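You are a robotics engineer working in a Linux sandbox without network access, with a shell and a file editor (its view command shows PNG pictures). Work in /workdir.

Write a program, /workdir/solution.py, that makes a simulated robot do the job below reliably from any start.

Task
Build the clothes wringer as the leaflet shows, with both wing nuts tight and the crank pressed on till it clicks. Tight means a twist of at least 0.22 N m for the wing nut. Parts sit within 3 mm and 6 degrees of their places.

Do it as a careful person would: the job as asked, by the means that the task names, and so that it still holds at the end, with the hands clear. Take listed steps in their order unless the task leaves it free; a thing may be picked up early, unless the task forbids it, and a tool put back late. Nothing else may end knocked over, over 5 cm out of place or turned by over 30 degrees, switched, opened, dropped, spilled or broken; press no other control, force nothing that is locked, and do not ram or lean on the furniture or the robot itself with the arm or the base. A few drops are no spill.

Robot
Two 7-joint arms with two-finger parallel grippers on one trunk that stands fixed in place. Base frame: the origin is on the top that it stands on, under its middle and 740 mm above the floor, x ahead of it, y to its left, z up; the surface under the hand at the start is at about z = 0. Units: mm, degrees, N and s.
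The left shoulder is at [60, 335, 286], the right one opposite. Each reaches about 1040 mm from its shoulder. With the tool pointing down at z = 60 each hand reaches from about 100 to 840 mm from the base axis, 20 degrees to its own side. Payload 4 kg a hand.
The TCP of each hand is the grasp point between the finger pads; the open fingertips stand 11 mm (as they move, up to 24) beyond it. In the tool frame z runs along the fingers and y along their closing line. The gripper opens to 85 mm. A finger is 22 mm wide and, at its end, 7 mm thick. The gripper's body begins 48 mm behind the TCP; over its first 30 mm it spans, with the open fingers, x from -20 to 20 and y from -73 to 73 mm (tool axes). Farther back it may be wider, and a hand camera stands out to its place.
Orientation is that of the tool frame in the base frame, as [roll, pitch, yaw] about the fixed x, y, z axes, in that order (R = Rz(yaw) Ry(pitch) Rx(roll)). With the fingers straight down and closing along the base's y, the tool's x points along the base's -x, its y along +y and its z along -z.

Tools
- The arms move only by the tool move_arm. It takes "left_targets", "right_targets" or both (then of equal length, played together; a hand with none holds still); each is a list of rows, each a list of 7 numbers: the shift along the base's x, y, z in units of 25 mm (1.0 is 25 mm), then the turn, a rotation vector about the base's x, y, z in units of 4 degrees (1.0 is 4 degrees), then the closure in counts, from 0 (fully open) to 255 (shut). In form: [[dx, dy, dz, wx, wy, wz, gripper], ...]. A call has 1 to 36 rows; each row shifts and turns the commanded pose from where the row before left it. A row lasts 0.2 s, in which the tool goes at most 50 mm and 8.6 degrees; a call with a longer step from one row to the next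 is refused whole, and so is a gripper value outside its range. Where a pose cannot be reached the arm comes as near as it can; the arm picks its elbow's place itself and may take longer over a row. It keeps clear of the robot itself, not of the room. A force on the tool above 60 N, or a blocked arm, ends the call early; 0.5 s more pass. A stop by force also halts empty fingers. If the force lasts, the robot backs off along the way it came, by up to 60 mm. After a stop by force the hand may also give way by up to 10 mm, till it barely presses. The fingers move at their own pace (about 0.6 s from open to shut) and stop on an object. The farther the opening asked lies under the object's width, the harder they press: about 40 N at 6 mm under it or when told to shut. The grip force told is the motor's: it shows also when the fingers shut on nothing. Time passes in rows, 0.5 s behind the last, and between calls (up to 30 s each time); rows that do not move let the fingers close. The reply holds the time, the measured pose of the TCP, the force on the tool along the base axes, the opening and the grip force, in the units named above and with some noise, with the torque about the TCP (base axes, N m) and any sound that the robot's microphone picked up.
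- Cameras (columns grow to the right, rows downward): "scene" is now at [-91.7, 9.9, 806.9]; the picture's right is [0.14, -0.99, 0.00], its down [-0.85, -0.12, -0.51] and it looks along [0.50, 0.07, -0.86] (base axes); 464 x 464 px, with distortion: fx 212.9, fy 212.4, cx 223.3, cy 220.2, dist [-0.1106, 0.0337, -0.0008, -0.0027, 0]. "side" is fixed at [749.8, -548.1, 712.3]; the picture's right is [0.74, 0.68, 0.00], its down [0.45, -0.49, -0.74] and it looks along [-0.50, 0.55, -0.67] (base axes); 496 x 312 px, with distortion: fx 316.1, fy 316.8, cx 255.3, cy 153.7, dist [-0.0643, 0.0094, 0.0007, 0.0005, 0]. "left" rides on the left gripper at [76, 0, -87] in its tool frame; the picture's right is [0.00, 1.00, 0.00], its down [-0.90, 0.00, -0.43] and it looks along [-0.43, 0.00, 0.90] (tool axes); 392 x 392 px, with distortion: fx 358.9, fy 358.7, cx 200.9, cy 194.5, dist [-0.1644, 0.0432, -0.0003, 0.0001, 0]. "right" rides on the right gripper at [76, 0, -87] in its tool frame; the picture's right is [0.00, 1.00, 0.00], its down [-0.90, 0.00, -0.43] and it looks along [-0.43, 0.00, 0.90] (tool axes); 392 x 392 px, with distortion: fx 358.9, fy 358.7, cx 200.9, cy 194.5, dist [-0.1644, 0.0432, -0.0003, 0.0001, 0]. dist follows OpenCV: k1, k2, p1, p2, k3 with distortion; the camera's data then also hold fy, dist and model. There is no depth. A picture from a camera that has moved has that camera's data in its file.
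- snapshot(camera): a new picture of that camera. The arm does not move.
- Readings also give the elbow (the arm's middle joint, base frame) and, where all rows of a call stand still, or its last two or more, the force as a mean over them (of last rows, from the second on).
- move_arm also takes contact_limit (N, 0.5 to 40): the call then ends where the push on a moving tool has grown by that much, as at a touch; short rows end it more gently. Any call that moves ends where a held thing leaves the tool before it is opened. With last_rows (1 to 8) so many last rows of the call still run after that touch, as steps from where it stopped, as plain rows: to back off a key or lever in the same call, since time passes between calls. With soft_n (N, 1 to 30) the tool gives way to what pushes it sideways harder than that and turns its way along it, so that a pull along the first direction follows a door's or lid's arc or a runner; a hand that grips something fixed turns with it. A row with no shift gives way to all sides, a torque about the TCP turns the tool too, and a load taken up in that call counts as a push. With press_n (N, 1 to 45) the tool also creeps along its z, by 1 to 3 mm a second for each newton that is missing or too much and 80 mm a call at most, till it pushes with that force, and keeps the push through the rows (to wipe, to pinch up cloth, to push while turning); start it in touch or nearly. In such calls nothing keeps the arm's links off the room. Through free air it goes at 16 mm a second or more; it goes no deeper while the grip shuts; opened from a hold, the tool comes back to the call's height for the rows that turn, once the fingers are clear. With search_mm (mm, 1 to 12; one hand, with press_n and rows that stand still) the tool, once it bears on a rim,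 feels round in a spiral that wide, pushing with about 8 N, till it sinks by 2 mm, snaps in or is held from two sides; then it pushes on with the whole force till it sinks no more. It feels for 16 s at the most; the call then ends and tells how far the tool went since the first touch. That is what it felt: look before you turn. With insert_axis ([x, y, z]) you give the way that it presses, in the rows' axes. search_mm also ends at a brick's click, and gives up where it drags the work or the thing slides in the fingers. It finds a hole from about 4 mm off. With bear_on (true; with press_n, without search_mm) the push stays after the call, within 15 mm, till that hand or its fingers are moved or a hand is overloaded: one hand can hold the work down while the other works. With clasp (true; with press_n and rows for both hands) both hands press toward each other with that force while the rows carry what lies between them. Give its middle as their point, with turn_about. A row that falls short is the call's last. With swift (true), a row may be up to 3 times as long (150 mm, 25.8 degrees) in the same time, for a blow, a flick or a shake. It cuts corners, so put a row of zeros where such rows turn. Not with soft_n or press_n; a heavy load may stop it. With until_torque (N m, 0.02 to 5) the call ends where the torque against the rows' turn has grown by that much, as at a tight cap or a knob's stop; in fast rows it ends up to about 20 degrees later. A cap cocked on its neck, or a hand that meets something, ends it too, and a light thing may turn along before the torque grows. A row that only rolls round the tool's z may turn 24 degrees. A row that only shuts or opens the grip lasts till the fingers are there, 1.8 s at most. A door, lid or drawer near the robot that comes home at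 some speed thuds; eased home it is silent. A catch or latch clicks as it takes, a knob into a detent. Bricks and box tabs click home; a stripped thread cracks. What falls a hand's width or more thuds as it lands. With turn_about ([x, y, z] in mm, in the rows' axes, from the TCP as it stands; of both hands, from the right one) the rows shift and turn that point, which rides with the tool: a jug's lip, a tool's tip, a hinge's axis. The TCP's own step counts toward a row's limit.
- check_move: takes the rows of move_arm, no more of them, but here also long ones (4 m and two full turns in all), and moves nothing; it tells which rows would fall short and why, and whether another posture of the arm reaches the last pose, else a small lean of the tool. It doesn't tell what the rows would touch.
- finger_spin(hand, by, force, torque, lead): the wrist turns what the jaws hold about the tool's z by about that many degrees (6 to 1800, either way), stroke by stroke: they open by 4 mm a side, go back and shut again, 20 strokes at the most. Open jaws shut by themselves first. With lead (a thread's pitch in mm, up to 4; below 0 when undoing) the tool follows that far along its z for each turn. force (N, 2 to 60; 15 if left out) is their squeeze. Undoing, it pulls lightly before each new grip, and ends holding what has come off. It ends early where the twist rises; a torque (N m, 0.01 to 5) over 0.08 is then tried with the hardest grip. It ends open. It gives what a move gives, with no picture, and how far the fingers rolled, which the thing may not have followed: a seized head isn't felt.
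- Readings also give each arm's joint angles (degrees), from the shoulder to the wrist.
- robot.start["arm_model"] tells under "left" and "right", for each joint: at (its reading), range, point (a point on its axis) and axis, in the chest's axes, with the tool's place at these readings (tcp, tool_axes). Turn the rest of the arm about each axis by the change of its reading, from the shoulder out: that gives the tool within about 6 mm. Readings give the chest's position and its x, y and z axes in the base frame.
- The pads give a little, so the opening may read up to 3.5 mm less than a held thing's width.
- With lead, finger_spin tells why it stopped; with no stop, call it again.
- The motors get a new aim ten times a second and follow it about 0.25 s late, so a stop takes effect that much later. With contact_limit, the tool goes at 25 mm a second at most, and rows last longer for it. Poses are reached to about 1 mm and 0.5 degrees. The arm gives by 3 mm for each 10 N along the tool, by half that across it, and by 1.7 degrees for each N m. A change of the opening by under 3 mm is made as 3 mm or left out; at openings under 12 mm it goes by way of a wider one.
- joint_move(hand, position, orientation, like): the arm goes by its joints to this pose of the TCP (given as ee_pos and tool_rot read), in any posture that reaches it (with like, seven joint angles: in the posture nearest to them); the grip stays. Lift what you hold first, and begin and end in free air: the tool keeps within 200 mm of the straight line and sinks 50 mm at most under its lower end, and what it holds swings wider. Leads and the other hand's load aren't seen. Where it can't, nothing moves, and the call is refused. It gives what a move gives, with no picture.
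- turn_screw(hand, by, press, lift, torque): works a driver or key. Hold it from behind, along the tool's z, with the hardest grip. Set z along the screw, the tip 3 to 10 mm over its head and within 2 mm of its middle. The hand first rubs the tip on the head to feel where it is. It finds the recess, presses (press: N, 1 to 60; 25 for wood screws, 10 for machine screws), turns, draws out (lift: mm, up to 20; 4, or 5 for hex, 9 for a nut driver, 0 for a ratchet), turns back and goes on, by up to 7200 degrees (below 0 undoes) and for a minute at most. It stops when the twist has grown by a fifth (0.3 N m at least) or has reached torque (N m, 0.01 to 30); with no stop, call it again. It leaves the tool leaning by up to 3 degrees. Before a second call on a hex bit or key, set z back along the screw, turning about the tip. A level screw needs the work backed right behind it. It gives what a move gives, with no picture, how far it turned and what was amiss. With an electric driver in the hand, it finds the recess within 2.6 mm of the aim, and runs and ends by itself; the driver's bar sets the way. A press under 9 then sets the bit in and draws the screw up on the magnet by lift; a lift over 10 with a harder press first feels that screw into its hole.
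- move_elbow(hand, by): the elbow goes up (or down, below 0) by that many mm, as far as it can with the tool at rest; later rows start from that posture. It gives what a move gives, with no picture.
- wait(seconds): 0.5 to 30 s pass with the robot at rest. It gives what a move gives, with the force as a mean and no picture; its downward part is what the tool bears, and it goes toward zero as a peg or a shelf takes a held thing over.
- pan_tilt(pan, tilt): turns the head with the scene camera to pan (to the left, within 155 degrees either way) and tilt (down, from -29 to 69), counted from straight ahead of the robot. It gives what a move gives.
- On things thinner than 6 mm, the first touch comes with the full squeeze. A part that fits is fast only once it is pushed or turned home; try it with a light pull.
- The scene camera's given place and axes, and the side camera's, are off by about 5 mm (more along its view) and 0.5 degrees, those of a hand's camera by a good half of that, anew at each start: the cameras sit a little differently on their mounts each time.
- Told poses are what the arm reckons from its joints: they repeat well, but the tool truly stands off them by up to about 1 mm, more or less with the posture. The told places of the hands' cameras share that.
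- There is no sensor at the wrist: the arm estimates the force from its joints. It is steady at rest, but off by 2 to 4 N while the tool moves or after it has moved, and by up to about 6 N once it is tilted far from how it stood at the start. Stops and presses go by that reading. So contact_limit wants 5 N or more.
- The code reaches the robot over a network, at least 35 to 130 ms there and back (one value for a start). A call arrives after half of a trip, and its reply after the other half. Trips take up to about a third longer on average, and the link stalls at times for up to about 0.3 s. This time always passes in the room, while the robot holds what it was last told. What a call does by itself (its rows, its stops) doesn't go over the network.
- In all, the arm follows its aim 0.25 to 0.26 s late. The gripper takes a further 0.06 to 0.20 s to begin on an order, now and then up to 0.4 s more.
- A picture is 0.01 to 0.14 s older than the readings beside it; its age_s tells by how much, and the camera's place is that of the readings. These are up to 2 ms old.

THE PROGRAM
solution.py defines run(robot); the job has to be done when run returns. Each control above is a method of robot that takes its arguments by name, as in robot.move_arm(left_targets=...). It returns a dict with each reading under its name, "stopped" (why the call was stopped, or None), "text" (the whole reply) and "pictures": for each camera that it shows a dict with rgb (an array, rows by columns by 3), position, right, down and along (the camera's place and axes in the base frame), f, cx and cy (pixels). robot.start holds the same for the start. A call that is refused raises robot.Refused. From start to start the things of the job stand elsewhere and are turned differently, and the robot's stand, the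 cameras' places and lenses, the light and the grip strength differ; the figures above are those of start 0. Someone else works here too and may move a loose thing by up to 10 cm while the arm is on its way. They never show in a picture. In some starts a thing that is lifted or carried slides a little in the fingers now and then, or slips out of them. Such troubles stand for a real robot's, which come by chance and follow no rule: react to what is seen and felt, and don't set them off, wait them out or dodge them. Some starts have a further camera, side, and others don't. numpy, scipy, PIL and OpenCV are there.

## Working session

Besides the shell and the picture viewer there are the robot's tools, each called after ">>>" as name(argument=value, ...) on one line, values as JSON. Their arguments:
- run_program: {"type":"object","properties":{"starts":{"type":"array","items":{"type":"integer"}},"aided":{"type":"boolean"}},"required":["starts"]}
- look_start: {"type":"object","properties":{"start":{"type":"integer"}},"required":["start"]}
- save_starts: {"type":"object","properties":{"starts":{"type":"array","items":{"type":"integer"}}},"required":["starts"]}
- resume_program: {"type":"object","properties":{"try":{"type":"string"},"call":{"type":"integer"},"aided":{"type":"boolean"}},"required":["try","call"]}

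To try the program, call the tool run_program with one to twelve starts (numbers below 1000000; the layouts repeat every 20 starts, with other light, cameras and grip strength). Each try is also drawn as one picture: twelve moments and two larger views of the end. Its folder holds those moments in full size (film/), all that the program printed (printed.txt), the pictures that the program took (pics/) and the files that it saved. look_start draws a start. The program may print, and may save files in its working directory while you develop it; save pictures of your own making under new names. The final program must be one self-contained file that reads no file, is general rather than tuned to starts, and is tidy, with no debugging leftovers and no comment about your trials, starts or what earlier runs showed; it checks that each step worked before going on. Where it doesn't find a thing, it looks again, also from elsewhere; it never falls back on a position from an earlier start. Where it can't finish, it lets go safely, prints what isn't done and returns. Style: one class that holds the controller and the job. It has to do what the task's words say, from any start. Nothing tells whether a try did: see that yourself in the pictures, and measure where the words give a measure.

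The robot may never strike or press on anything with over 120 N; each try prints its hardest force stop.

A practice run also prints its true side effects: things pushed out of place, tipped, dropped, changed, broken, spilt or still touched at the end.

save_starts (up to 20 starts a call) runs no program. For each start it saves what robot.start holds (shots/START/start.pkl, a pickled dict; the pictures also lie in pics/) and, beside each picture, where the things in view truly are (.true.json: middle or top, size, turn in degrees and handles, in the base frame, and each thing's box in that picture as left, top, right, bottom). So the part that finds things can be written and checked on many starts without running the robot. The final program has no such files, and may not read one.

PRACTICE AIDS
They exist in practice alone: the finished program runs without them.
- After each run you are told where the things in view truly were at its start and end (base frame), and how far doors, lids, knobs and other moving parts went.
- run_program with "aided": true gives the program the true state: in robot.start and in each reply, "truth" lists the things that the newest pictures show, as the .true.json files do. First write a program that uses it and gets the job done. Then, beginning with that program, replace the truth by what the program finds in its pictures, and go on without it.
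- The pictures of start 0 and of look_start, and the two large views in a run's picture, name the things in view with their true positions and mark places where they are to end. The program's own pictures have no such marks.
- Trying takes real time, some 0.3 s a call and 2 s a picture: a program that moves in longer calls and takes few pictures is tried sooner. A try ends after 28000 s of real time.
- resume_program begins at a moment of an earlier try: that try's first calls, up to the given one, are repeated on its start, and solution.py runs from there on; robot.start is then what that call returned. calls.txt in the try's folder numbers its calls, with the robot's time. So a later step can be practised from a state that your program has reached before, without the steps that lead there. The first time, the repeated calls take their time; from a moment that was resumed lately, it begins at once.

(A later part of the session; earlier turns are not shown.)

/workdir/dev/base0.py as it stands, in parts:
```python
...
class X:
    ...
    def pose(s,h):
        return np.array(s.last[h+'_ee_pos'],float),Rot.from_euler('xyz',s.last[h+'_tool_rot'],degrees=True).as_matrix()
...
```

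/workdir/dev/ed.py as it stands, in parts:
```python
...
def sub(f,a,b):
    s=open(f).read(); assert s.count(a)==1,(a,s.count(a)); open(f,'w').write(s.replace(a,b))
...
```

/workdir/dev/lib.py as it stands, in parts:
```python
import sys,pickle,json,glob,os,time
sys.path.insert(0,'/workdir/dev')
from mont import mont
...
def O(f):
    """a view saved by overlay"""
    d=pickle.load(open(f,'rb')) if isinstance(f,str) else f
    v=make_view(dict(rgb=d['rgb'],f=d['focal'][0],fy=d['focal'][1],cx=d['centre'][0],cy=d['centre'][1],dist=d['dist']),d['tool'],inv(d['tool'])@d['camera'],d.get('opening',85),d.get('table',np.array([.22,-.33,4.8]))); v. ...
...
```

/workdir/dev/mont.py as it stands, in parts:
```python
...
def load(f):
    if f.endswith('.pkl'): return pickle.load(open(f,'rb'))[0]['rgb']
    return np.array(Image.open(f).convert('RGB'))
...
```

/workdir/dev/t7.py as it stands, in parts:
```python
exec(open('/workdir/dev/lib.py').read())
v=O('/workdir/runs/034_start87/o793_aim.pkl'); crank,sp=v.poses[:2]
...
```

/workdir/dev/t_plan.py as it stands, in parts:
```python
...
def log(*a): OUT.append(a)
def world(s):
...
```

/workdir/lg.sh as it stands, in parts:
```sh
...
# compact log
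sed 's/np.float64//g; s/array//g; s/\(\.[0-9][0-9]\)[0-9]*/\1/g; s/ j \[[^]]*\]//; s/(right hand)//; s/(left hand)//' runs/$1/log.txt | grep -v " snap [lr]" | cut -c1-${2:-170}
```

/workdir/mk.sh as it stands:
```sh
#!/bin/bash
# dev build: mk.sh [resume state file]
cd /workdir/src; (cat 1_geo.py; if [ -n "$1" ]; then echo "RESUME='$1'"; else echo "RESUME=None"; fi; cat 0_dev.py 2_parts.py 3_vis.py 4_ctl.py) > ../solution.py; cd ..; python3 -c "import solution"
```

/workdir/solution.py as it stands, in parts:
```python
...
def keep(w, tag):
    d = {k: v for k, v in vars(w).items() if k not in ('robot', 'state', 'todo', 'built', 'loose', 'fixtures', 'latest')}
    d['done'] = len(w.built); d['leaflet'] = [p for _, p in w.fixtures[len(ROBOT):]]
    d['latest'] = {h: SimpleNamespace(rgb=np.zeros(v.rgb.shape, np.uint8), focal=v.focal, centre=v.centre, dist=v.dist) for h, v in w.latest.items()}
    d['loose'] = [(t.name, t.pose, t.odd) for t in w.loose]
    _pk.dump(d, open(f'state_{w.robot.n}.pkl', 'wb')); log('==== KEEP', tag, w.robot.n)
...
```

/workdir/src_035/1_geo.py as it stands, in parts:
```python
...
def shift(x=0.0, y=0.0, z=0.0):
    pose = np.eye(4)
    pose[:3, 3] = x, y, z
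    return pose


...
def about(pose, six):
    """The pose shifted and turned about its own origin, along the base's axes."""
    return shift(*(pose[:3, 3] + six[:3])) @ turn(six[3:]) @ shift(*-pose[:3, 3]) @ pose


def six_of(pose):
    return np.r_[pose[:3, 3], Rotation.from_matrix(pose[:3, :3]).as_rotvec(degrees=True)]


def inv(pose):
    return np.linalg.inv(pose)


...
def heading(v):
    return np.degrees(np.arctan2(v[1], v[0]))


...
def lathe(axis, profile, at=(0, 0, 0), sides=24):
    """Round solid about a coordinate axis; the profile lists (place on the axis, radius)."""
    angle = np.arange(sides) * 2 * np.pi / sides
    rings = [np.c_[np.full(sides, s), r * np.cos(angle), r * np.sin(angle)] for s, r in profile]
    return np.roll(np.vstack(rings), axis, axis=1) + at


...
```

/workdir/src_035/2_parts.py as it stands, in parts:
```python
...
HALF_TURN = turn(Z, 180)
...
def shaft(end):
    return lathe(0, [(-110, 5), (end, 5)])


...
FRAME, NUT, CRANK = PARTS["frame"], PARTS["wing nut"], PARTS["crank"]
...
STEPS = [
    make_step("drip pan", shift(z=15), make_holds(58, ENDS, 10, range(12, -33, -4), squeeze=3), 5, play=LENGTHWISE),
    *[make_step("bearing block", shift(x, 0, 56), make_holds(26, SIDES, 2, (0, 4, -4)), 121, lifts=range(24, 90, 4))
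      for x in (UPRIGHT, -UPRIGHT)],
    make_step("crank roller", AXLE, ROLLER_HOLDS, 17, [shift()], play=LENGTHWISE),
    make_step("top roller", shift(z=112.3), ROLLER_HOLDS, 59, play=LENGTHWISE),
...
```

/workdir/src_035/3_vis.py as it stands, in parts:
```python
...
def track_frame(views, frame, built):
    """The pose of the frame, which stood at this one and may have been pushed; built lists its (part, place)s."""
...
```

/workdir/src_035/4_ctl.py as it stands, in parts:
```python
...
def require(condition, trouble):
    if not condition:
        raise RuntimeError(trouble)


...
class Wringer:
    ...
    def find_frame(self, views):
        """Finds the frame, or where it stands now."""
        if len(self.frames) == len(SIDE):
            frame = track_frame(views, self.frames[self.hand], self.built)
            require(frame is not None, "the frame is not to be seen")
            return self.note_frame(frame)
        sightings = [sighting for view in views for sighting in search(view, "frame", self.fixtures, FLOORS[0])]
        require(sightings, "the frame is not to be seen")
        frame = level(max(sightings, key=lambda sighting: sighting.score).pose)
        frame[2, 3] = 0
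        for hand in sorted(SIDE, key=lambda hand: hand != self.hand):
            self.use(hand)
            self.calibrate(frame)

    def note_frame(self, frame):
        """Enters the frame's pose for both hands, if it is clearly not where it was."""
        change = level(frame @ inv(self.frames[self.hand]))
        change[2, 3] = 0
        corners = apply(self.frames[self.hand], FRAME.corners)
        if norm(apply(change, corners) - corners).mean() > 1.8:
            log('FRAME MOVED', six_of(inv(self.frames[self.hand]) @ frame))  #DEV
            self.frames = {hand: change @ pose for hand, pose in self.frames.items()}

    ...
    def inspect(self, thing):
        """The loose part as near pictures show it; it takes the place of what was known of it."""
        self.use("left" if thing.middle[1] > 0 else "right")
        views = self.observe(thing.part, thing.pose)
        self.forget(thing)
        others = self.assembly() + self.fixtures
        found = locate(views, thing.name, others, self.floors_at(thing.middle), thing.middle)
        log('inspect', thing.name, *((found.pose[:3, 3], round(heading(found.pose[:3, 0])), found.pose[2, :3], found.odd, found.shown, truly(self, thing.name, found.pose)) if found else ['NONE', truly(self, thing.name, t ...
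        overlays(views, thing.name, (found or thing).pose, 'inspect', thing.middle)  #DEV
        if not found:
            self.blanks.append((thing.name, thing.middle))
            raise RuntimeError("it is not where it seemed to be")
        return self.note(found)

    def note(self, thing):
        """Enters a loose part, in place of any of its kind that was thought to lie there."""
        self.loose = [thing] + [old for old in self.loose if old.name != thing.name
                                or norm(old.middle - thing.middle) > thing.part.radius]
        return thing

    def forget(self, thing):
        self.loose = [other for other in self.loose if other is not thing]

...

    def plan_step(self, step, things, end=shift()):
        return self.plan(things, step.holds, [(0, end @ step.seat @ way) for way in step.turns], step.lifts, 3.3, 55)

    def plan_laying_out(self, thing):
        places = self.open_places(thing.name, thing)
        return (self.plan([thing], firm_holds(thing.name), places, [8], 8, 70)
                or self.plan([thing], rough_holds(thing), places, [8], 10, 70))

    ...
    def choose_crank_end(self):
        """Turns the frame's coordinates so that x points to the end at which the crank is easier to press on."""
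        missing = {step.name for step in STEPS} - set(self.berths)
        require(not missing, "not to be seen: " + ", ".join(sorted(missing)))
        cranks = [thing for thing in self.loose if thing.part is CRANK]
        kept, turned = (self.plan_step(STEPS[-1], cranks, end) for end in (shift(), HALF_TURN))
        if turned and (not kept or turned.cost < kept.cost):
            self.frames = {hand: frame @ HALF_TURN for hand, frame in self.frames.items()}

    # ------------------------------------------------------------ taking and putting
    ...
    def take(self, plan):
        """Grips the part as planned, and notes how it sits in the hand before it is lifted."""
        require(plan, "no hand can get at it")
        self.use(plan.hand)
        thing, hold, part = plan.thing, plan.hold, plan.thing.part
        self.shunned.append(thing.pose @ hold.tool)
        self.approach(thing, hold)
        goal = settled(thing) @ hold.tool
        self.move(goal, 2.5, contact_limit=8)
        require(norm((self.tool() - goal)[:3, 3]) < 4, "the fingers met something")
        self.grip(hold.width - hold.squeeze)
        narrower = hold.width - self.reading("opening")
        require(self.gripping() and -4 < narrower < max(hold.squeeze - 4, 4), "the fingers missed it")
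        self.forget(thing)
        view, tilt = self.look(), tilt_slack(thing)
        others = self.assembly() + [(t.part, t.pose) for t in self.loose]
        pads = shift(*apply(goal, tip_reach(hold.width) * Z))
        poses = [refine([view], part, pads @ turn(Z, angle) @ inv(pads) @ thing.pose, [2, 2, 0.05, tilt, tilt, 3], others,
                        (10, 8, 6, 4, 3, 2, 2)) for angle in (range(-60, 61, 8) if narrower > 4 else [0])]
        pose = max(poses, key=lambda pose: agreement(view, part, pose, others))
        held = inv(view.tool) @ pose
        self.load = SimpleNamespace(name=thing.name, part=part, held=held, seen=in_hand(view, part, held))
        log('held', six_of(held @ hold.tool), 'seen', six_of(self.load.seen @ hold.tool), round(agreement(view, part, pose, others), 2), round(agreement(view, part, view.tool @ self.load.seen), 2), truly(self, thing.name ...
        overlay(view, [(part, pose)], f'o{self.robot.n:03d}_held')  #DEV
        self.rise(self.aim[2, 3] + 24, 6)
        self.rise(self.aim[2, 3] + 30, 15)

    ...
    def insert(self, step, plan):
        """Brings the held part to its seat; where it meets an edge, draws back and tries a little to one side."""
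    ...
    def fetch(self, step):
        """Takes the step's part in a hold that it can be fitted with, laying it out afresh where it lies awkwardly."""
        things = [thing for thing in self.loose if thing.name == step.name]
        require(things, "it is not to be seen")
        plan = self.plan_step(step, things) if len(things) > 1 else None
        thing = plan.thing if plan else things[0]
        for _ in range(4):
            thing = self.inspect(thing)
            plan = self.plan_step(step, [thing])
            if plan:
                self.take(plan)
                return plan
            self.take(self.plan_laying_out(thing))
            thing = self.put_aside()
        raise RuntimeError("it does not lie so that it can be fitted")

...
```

```bash
cd /workdir; ./mk.sh; cat > dev/t_track.py <<'E'
import sys,glob; A=sys.argv[1:]; sys.path.insert(0,'/workdir/dev')
exec(open('/workdir/dev/lib.py').read())
rng=np.random.default_rng(1)
for s in A:
    fs=sorted(glob.glob(f'/workdir/runs/032_start{s}/o*_survey0.pkl'),key=lambda f:int(f.split('/o')[-1].split('_')[0]))
    for f in (fs[0],fs[-1]) if len(fs)>1 else fs:
        views=[O(f.replace('survey0',f'survey{i}')) for i in range(5)]
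        d=pickle.load(open(f,'rb')); F=d['frame']; built=[(st.part,st.seat) for st in STEPS[:d['nbuilt']]]
        out=[]
        for k in range(4):
            off=np.r_[rng.uniform(-1,1,2)*[0,8,40,90][k],0,0,0,rng.uniform(-1,1)*[0,3,10,25][k]]
            t=time.time(); G=track_frame(views,about(F,off),built)
            out.append('None' if G is None else str(six_of(inv(F)@G)[[0,1,5]].round(1)))
        print(s,f[-20:],d['nbuilt'],out,round(time.time()-t,1),flush=True)
E
export OMP_NUM_THREADS=1; (timeout 500 python3 dev/t_track.py 80 87 90 92 83 > /tmp/tt.txt 2>&1 &) ; timeout 550 python3 dev/t_plan.py plain 0 1 2 3 4 5 6 7 8 9 10 11 12 13 14 15 16 17 18 19; cat /tmp/tt.txt
```

```text
0 drip  l0.7 | beari l0.9 | beari l0.9 | crank l0.9 | top r l0.9 | press l0.6 | press l0.4 | leaf  l0.4 | top b r0.6 | wing  r0.3 | wing  r0.1 | crank l0.4 9s
1 drip  l1.0 | beari l0.8 | beari l1.0 | crank l0.7 | top r l0.7 | press l0.4 | press l0.6 | leaf  l0.2 | top b r0.6 | wing  r0.2 | wing  r0.3 | crank l1.3 8s
2 drip  l0.7 | beari l1.0 | beari l0.8 | crank l0.6 | top r l0.6 | press l0.6 | press r0.4 | leaf  r0.3 | top b r0.4 | wing  r0.3 | wing  r0.1 | crank r0.5 9s
3 drip  l0.7 | beari l0.8 | beari l1.0 | crank l0.8 | top r l0.8 | press l0.4 | press l0.7 | leaf  l0.4 | top b r0.6 | wing  r0.1 | wing  [r0.9 w12 0>55 up0.8]l0.2 | crank r1.2 9s
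4 drip  r0.4 | beari r1.6 | beari r1.6 | crank l0.9 | top r r0.4 | press r0.9 | press r0.6 | leaf  r0.4 | top b r0.4 | wing  r0.0 | wing  [r0.9 w12 0>55 up0.8]r0.1 | crank r0.7 7s
5 drip  l0.9 | beari l0.8 | beari l1.0 | crank l0.6 | top r l0.7 | press l0.4 | press l0.7 | leaf  l0.2 | top b r0.7 | wing  r0.2 | wing  [r0.9 w12 0>55 up0.8]l0.2 | crank r1.2 8s
6 drip  l0.8 | beari l0.8 | beari l1.0 | crank l0.9 | top r l0.9 | press l0.5 | press l0.5 | leaf  l0.4 | top b r0.6 | wing  r0.1 | wing  [l1.0 w12 0>55 up0.8]l0.2 | crank r1.3 8s
7 drip  r0.5 | beari l1.3 | beari l1.0 | crank l0.8 | top r l0.6 | press l0.6 | press r0.4 | leaf  r0.3 | top b r0.3 | wing  r0.1 | wing  r0.0 | crank r0.6 9s
8 drip  r0.5 | beari l1.1 | beari l1.1 | crank l0.8 | top r l0.8 | press l0.7 | press r0.5 | leaf  r0.4 | top b r0.4 | wing  r0.1 | wing  r0.0 | crank r2.1 8s
9 drip  r0.4 | beari r1.6 | beari r1.6 | crank l0.9 | top r r0.4 | press r0.6 | press r0.4 | leaf  r0.4 | top b r0.4 | wing  r0.0 | wing  [r2.3 w12 0>55 up0.8]r0.1 | crank [l0.5 w22 0>6 up0.1][l0.6 w22 6>6 up0.1][l0.5 w22 10>10 up0.1][l0.7 w22 10>10 up0.1] 10s
10 drip  r0.4 | beari r1.7 | beari r1.2 | crank l1.2 | top r r0.4 | press r0.7 | press r0.5 | leaf  r0.4 | top b r0.4 | wing  r0.0 | wing  [r0.9 w12 0>55 up0.8]r0.2 | crank r1.5 7s
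11 drip  r0.4 | beari r1.6 | beari r1.5 | crank l0.9 | top r r0.4 | press r0.6 | press r0.5 | leaf  r0.4 | top b r0.4 | wing  r0.1 | wing  [r0.9 w12 0>55 up0.8]r0.1 | crank r1.2 7s
12 drip  l0.7 | beari l1.0 | beari l0.8 | crank l0.7 | top r l0.6 | press l0.7 | press l0.6 | leaf  r0.5 | top b r0.5 | wing  l0.4 | wing  [l0.9 w12 0>55 up0.8]l0.1 | crank l0.3 9s
13 drip  l0.8 | beari l0.8 | beari l1.0 | crank l0.6 | top r l0.5 | press l0.4 | press l0.7 | leaf  l0.3 | top b r0.5 | wing  r0.2 | wing  [l1.0 w12 0>55 up0.8]l0.2 | crank r0.7 9s
14 drip  r0.5 | beari l1.3 | beari l1.0 | crank l0.8 | top r l0.6 | press r0.9 | press r0.3 | leaf  r0.3 | top b r0.4 | wing  r0.2 | wing  r0.0 | crank r0.4 9s
15 drip  r0.5 | beari l1.3 | beari l1.0 | crank l0.8 | top r l0.6 | press r0.8 | press r0.4 | leaf  r0.3 | top b r0.3 | wing  r0.1 | wing  [r0.9 w12 0>55 up0.8]r0.2 | crank r0.4 9s
16 drip  r0.4 | beari r1.2 | beari r1.1 | crank l0.9 | top r l0.5 | press r0.7 | press r0.4 | leaf  r0.3 | top b r0.3 | wing  r0.1 | wing  [r0.9 w12 0>55 up0.8]r0.1 | crank r0.5 7s
17 drip  r0.4 | beari r1.3 | beari r1.0 | crank l0.9 | top r l0.5 | press r0.7 | press r0.4 | leaf  r0.3 | top b r0.3 | wing  r0.1 | wing  [r0.9 w12 0>55 up0.8]r0.1 | crank r0.6 8s
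18 drip  r0.5 | beari l1.3 | beari l1.0 | crank l0.8 | top r l0.6 | press r0.8 | press r0.4 | leaf  r0.3 | top b r0.3 | wing  r0.1 | wing  [r0.9 w12 0>55 up0.8]r0.2 | crank r0.5 9s
19 drip  r0.5 | beari r1.3 | beari l0.9 | crank l0.8 | top r l0.6 | press r0.7 | press r0.4 | leaf  r0.3 | top b r0.3 | wing  r0.1 | wing  [r0.9 w12 0>55 up0.8]r0.1 | crank r0.4 9s
80 t80/o057_survey0.pkl 0 ['[-0.2  0.3  0. ]', '[-0.2  0.3  0. ]', '[-0.2  0.3  0. ]', '[-0.2  0.3  0. ]'] 4.0
80 80/o1155_survey0.pkl 11 ['[-0.3  1.1  0. ]', '[-0.3  1.2  0. ]', '[-0.2  1.   0. ]', '[-0.3  0.9  0. ]'] 2.4
87 t87/o057_survey0.pkl 0 ['[1.  0.8 0.1]', '[1.1 0.8 0.1]', '[1.  0.8 0.1]', '[1.1 0.7 0.1]'] 3.5
87 87/o1194_survey0.pkl 11 ['[-2.9  1.3  0.9]', '[-2.8  1.4  0.9]', '[-2.9  1.3  0.9]', '[-2.8  1.4  0.9]'] 2.6
90 t90/o057_survey0.pkl 0 ['[-0.3  0.4  0.2]', '[-0.3  0.4  0.2]', '[-0.3  0.4  0.2]', '[-0.3  0.4  0.2]'] 3.4
90 90/o1331_survey0.pkl 11 ['[-4.  -3.8 -1.5]', '[-4.  -3.8 -1.5]', '[-4.7 -9.5 -1.7]', 'None'] 2.6
92 t92/o058_survey0.pkl 0 ['[-0.1 -0.1  0. ]', '[-0.1 -0.1  0. ]', '[-0.1 -0.1  0. ]', '[-0.1 -0.1  0. ]'] 3.1
92 92/o1457_survey0.pkl 11 ['[-0.9 -0.8  0.1]', '[-0.9 -1.   0.2]', '[-0.9 -1.   0.2]', '[-0.9 -1.   0.2]'] 2.3
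83 t83/o056_survey0.pkl 0 ['[ 1.  -1.7  0.1]', '[ 1.1 -1.7  0.1]', '[ 1.3 -1.7  0. ]', '[ 1.1 -1.7  0.1]'] 3.1
```

```bash
cd /workdir; cat > /tmp/t9.py <<'E'
import sys; A=sys.argv[1:]; sys.argv=sys.argv[:1]; __name__='x'
exec(open('/workdir/dev/t_plan.py').read())
for s in map(int,A):
    w=world(s); cr=[t for t in w.loose if t.part is CRANK]
    res=[]
    for alone in (0,1):
        if alone: w.loose=cr; w.built=[(st.part,st.seat) for st in STEPS[:-1]]
        for end in (shift(),HALF_TURN):
            p=w.plan_step(STEPS[-1],cr,end); res.append(p and (p.hand[0],round(p.cost,2),round(six_of(inv(end)@p.place)[3])))
    print(s,six_of(w.frames['left'])[[0,1,5]].round(),cr[0].pose[:3,3].round(),round(heading(cr[0].pose[:3,0])),res)
E
OMP_NUM_THREADS=1 python3 /tmp/t9.py $(seq 0 19) | sed 's/np.float64//g'
```

```text
0 [385. 101.  -4.] [154.  26.  17.] -90 [('l', (0.3), 46), ('r', (0.54), 56), ('l', (0.31), 46), ('r', (0.54), 52)]
1 [327. 132. 101.] [154.  76.  17.] -90 [None, ('l', (0.76), 60), None, ('l', (1.22), 56)]
2 [393.  77. -78.] [211.  25.  17.] -92 [('r', (1.29), 60), ('r', (0.55), 56), None, ('r', (0.56), 52)]
3 [343.  42. -97.] [166.  23.  17.] -94 [('r', (0.63), 56), ('r', (0.64), 56), ('r', (1.17), 56), ('r', (0.81), 52)]
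4 [343. -82. -96.] [175. -89.  17.] -93 [('r', (0.98), 52), ('l', (0.67), 56), ('r', (0.98), 52), ('l', (0.71), 52)]
5 [349. 118. -92.] [168.  65.  17.] -88 [('r', (0.7), 56), ('r', (3.23), 60), ('r', (1.24), 56), None]
6 [327.  52. -85.] [154.  26.  17.] -90 [('r', (0.75), 56), ('r', (1.09), 60), ('r', (1.29), 56), ('r', (2.61), 56)]
7 [371.  28. -85.] [204. -24.  17.] -90 [('r', (0.9), 56), ('r', (0.58), 56), ('r', (1.44), 56), ('r', (0.64), 52)]
8 [331.  -4. -82.] [154. -24.  17.] -90 [('r', (0.94), 60), ('r', (0.93), 60), ('r', (1.4), 56), ('r', (2.2), 56)]
9 [319. -60. -80.] [154. -74.  17.] -90 [('r', (1.1), 56), ('l', (0.73), 60), ('r', (1.64), 56), None]
10 [324.  -6. -89.] [160. -87.  17.] -89 [('r', (1.03), 56), ('r', (1.11), 60), ('r', (1.57), 56), ('r', (2.04), 56)]
11 [336. -50. -90.] [154. -74.  17.] -90 [('r', (0.99), 56), ('r', (0.85), 60), ('r', (1.53), 56), ('r', (1.22), 52)]
12 [ 424.  120. -167.] [204.  26.  17.] -90 [('r', (0.36), 46), ('l', (0.29), 46), ('r', (0.37), 52), ('l', (0.29), 46)]
13 [ 397.  105. -100.] [216.  64.  17.] -93 [('r', (0.68), 56), ('r', (0.81), 56), ('r', (0.69), 52), ('r', (0.84), 52)]
14 [396.  21. -94.] [204. -24.  17.] -90 [('r', (0.8), 56), ('r', (0.44), 52), ('r', (1.34), 56), ('r', (0.44), 52)]
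15 [389.   1.  95.] [217. -27.  17.] -90 [('r', (0.45), 52), ('r', (1.01), 60), ('r', (0.45), 52), ('r', (1.51), 56)]
16 [361. -64. -94.] [204. -74.  17.] -90 [('r', (0.82), 52), ('r', (0.52), 52), ('r', (0.82), 52), ('r', (0.52), 52)]
17 [368. -40. -85.] [204. -74.  17.] -90 [('r', (0.99), 56), ('r', (0.6), 56), ('r', (1.53), 56), ('r', (0.61), 52)]
18 [378.  22. -87.] [204. -24.  17.] -90 [('r', (0.88), 56), ('r', (0.52), 52), ('r', (1.42), 56), ('r', (0.52), 52)]
19 [ 388.  -16. -102.] [204. -24.  17.] -90 [('r', (0.64), 52), ('r', (0.42), 52), ('r', (0.64), 52), ('r', (0.42), 52)]
```

```bash
cd /workdir; cat > /tmp/e1.py <<'E'
exec(open('/workdir/dev/ed.py').read())
sub(C,'''        cranks = [thing for thing in self.loose if thing.part is CRANK]
        kept, turned = (self.plan_step(STEPS[-1], cranks, end) for end in (shift(), HALF_TURN))
        if turned and (not kept or turned.cost < kept.cost):
            self.frames = {hand: frame @ HALF_TURN for hand, frame in self.frames.items()}
''','''        loose, costs = self.loose, []
        self.loose = [thing for thing in loose if thing.part is CRANK]
        self.built = [(step.part, step.seat) for step in STEPS[:-1]]
        ends = [self.frames, {hand: frame @ HALF_TURN for hand, frame in self.frames.items()}]
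        for self.frames in ends:
            plan = self.plan_step(STEPS[-1], self.loose)
            costs.append(plan.cost if plan else np.inf)
        self.frames, self.loose, self.built = ends[np.argmin(costs)], loose, []
''')
sub(C,'''    def plan_step(self, step, things, end=shift()):
        return self.plan(things, step.holds, [(0, end @ step.seat @ way) for way in step.turns], step.lifts, 3.3, 55)''',
'''    def plan_step(self, step, things):
        return self.plan(things, step.holds, [(0, step.seat @ way) for way in step.turns], step.lifts, 3.3, 55)''')
sub(C,'''            return self.note_frame(frame)
''','''            return self.note_frame(frame, 3)
''')
sub(C,'''    def note_frame(self, frame):''','''    def note_frame(self, frame, least=1.8):''')
sub(C,'''corners).mean() > 1.8:''','''corners).mean() > least:''')
sub(C,'''        if not found:
            self.blanks.append((thing.name, thing.middle))
            raise RuntimeError("it is not where it seemed to be")
        return self.note(found)
''','''        return self.note(found) if found else self.doubt(thing, "it is not where it seemed to be")

    def doubt(self, thing, trouble):
        """Drops a sighting that has led nowhere; the next look round prefers others."""
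        self.forget(thing)
        self.blanks.append((thing.name, thing.middle))
        raise RuntimeError(trouble)
''')
sub(C,'''        require(plan, "no hand can get at it")
''','')
sub(C,'''            self.take(self.plan_laying_out(thing))''','''            self.take(self.plan_laying_out(thing) or self.doubt(thing, "no hand can get at it"))''')
sub(P,'''lathe(0, [(-110, 5), (end, 5)])''','''lathe(0, [(-110, 5.5), (end, 5.5)])''') if 0 else None
E
python3 /tmp/e1.py; ./mk.sh
cat > fin.sh <<'E'
#!/bin/bash
# final build: no dev parts
cd /workdir; python3 - <<'P'
out=[]; dedent=False
for f in ('1_geo.py','2_parts.py','3_vis.py','4_ctl.py'):
    for line in open('src/'+f):
        if line.rstrip().endswith('#DEV0'): dedent=True; continue
        if line.rstrip().endswith('#DEV'): continue
        if dedent: line=line[4:]; dedent=False
        out.append(line)
open('solution.py','w').write(''.join(out))
P
python3 -c "import solution"; grep -n "log(\|DEV\|overlay\|keep(self" solution.py; wc -l solution.py
E
chmod +x fin.sh; ./fin.sh; tail -25 solution.py; ./mk.sh; export OMP_NUM_THREADS=1; (python3 dev/t_plan.py plain $(seq 0 9) > /tmp/a.txt &  python3 dev/t_plan.py plain $(seq 10 19) > /tmp/b.txt; wait); cat /tmp/a.txt /tmp/b.txt | cut -d'|' -f1,4,12
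```

```text
635:    red, green, blue = np.moveaxis(np.log(rgb + 4), -1, 0)
1578 solution.py
        if step.part is NUT:
            self.persist(step.name, self.tighten, step)
        if step.part is CRANK:
            self.persist(step.name, self.hang_crank, step)
        self.built.append((step.part, step.seat))
        self.shunned, self.blanks, self.laid = [], [], []

    def build(self):
        try:
            self.persist("looking round", self.prepare)
            while self.todo:
                self.do_step(self.todo[0])
                self.todo.pop(0)
            print("The wringer is built.")
        except RuntimeError:
            print("Not done:", ", ".join(step.name for step in self.todo))
            for way_out in (self.recover, self.let_go):
                with suppress(RuntimeError, self.robot.Refused):
                    way_out()
        with suppress(RuntimeError, self.robot.Refused):
            self.park()


def run(robot):
    Wringer(robot).build()
0 drip  l0.7 | crank l0.9 | crank l0.4 8s
1 drip  l1.0 | crank l0.7 | crank l1.3 7s
2 drip  l0.7 | crank l0.6 | crank r0.5 8s
3 drip  l0.7 | crank l0.7 | crank r0.8 8s
4 drip  r0.4 | crank l0.9 | crank r0.7 6s
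5 drip  l0.9 | crank l0.6 | crank r1.2 7s
6 drip  l0.8 | crank l0.9 | crank r1.3 7s
7 drip  r0.5 | crank l0.8 | crank r0.6 8s
8 drip  r0.5 | crank l1.1 | crank r1.3 7s
9 drip  r0.4 | crank l1.4 | crank r1.6 6s
10 drip  r0.4 | crank l1.2 | crank r1.5 7s
11 drip  r0.4 | crank l0.9 | crank r1.2 6s
12 drip  l0.7 | crank l0.7 | crank l0.3 8s
13 drip  l0.8 | crank l0.6 | crank r0.7 8s
14 drip  r0.5 | crank l0.8 | crank r0.4 8s
15 drip  r0.5 | crank l0.8 | crank r0.4 8s
16 drip  r0.4 | crank l0.9 | crank r0.5 6s
17 drip  r0.4 | crank l0.9 | crank r0.6 7s
18 drip  r0.5 | crank l0.8 | crank r0.5 8s
19 drip  r0.5 | crank l0.8 | crank r0.4 9s
```

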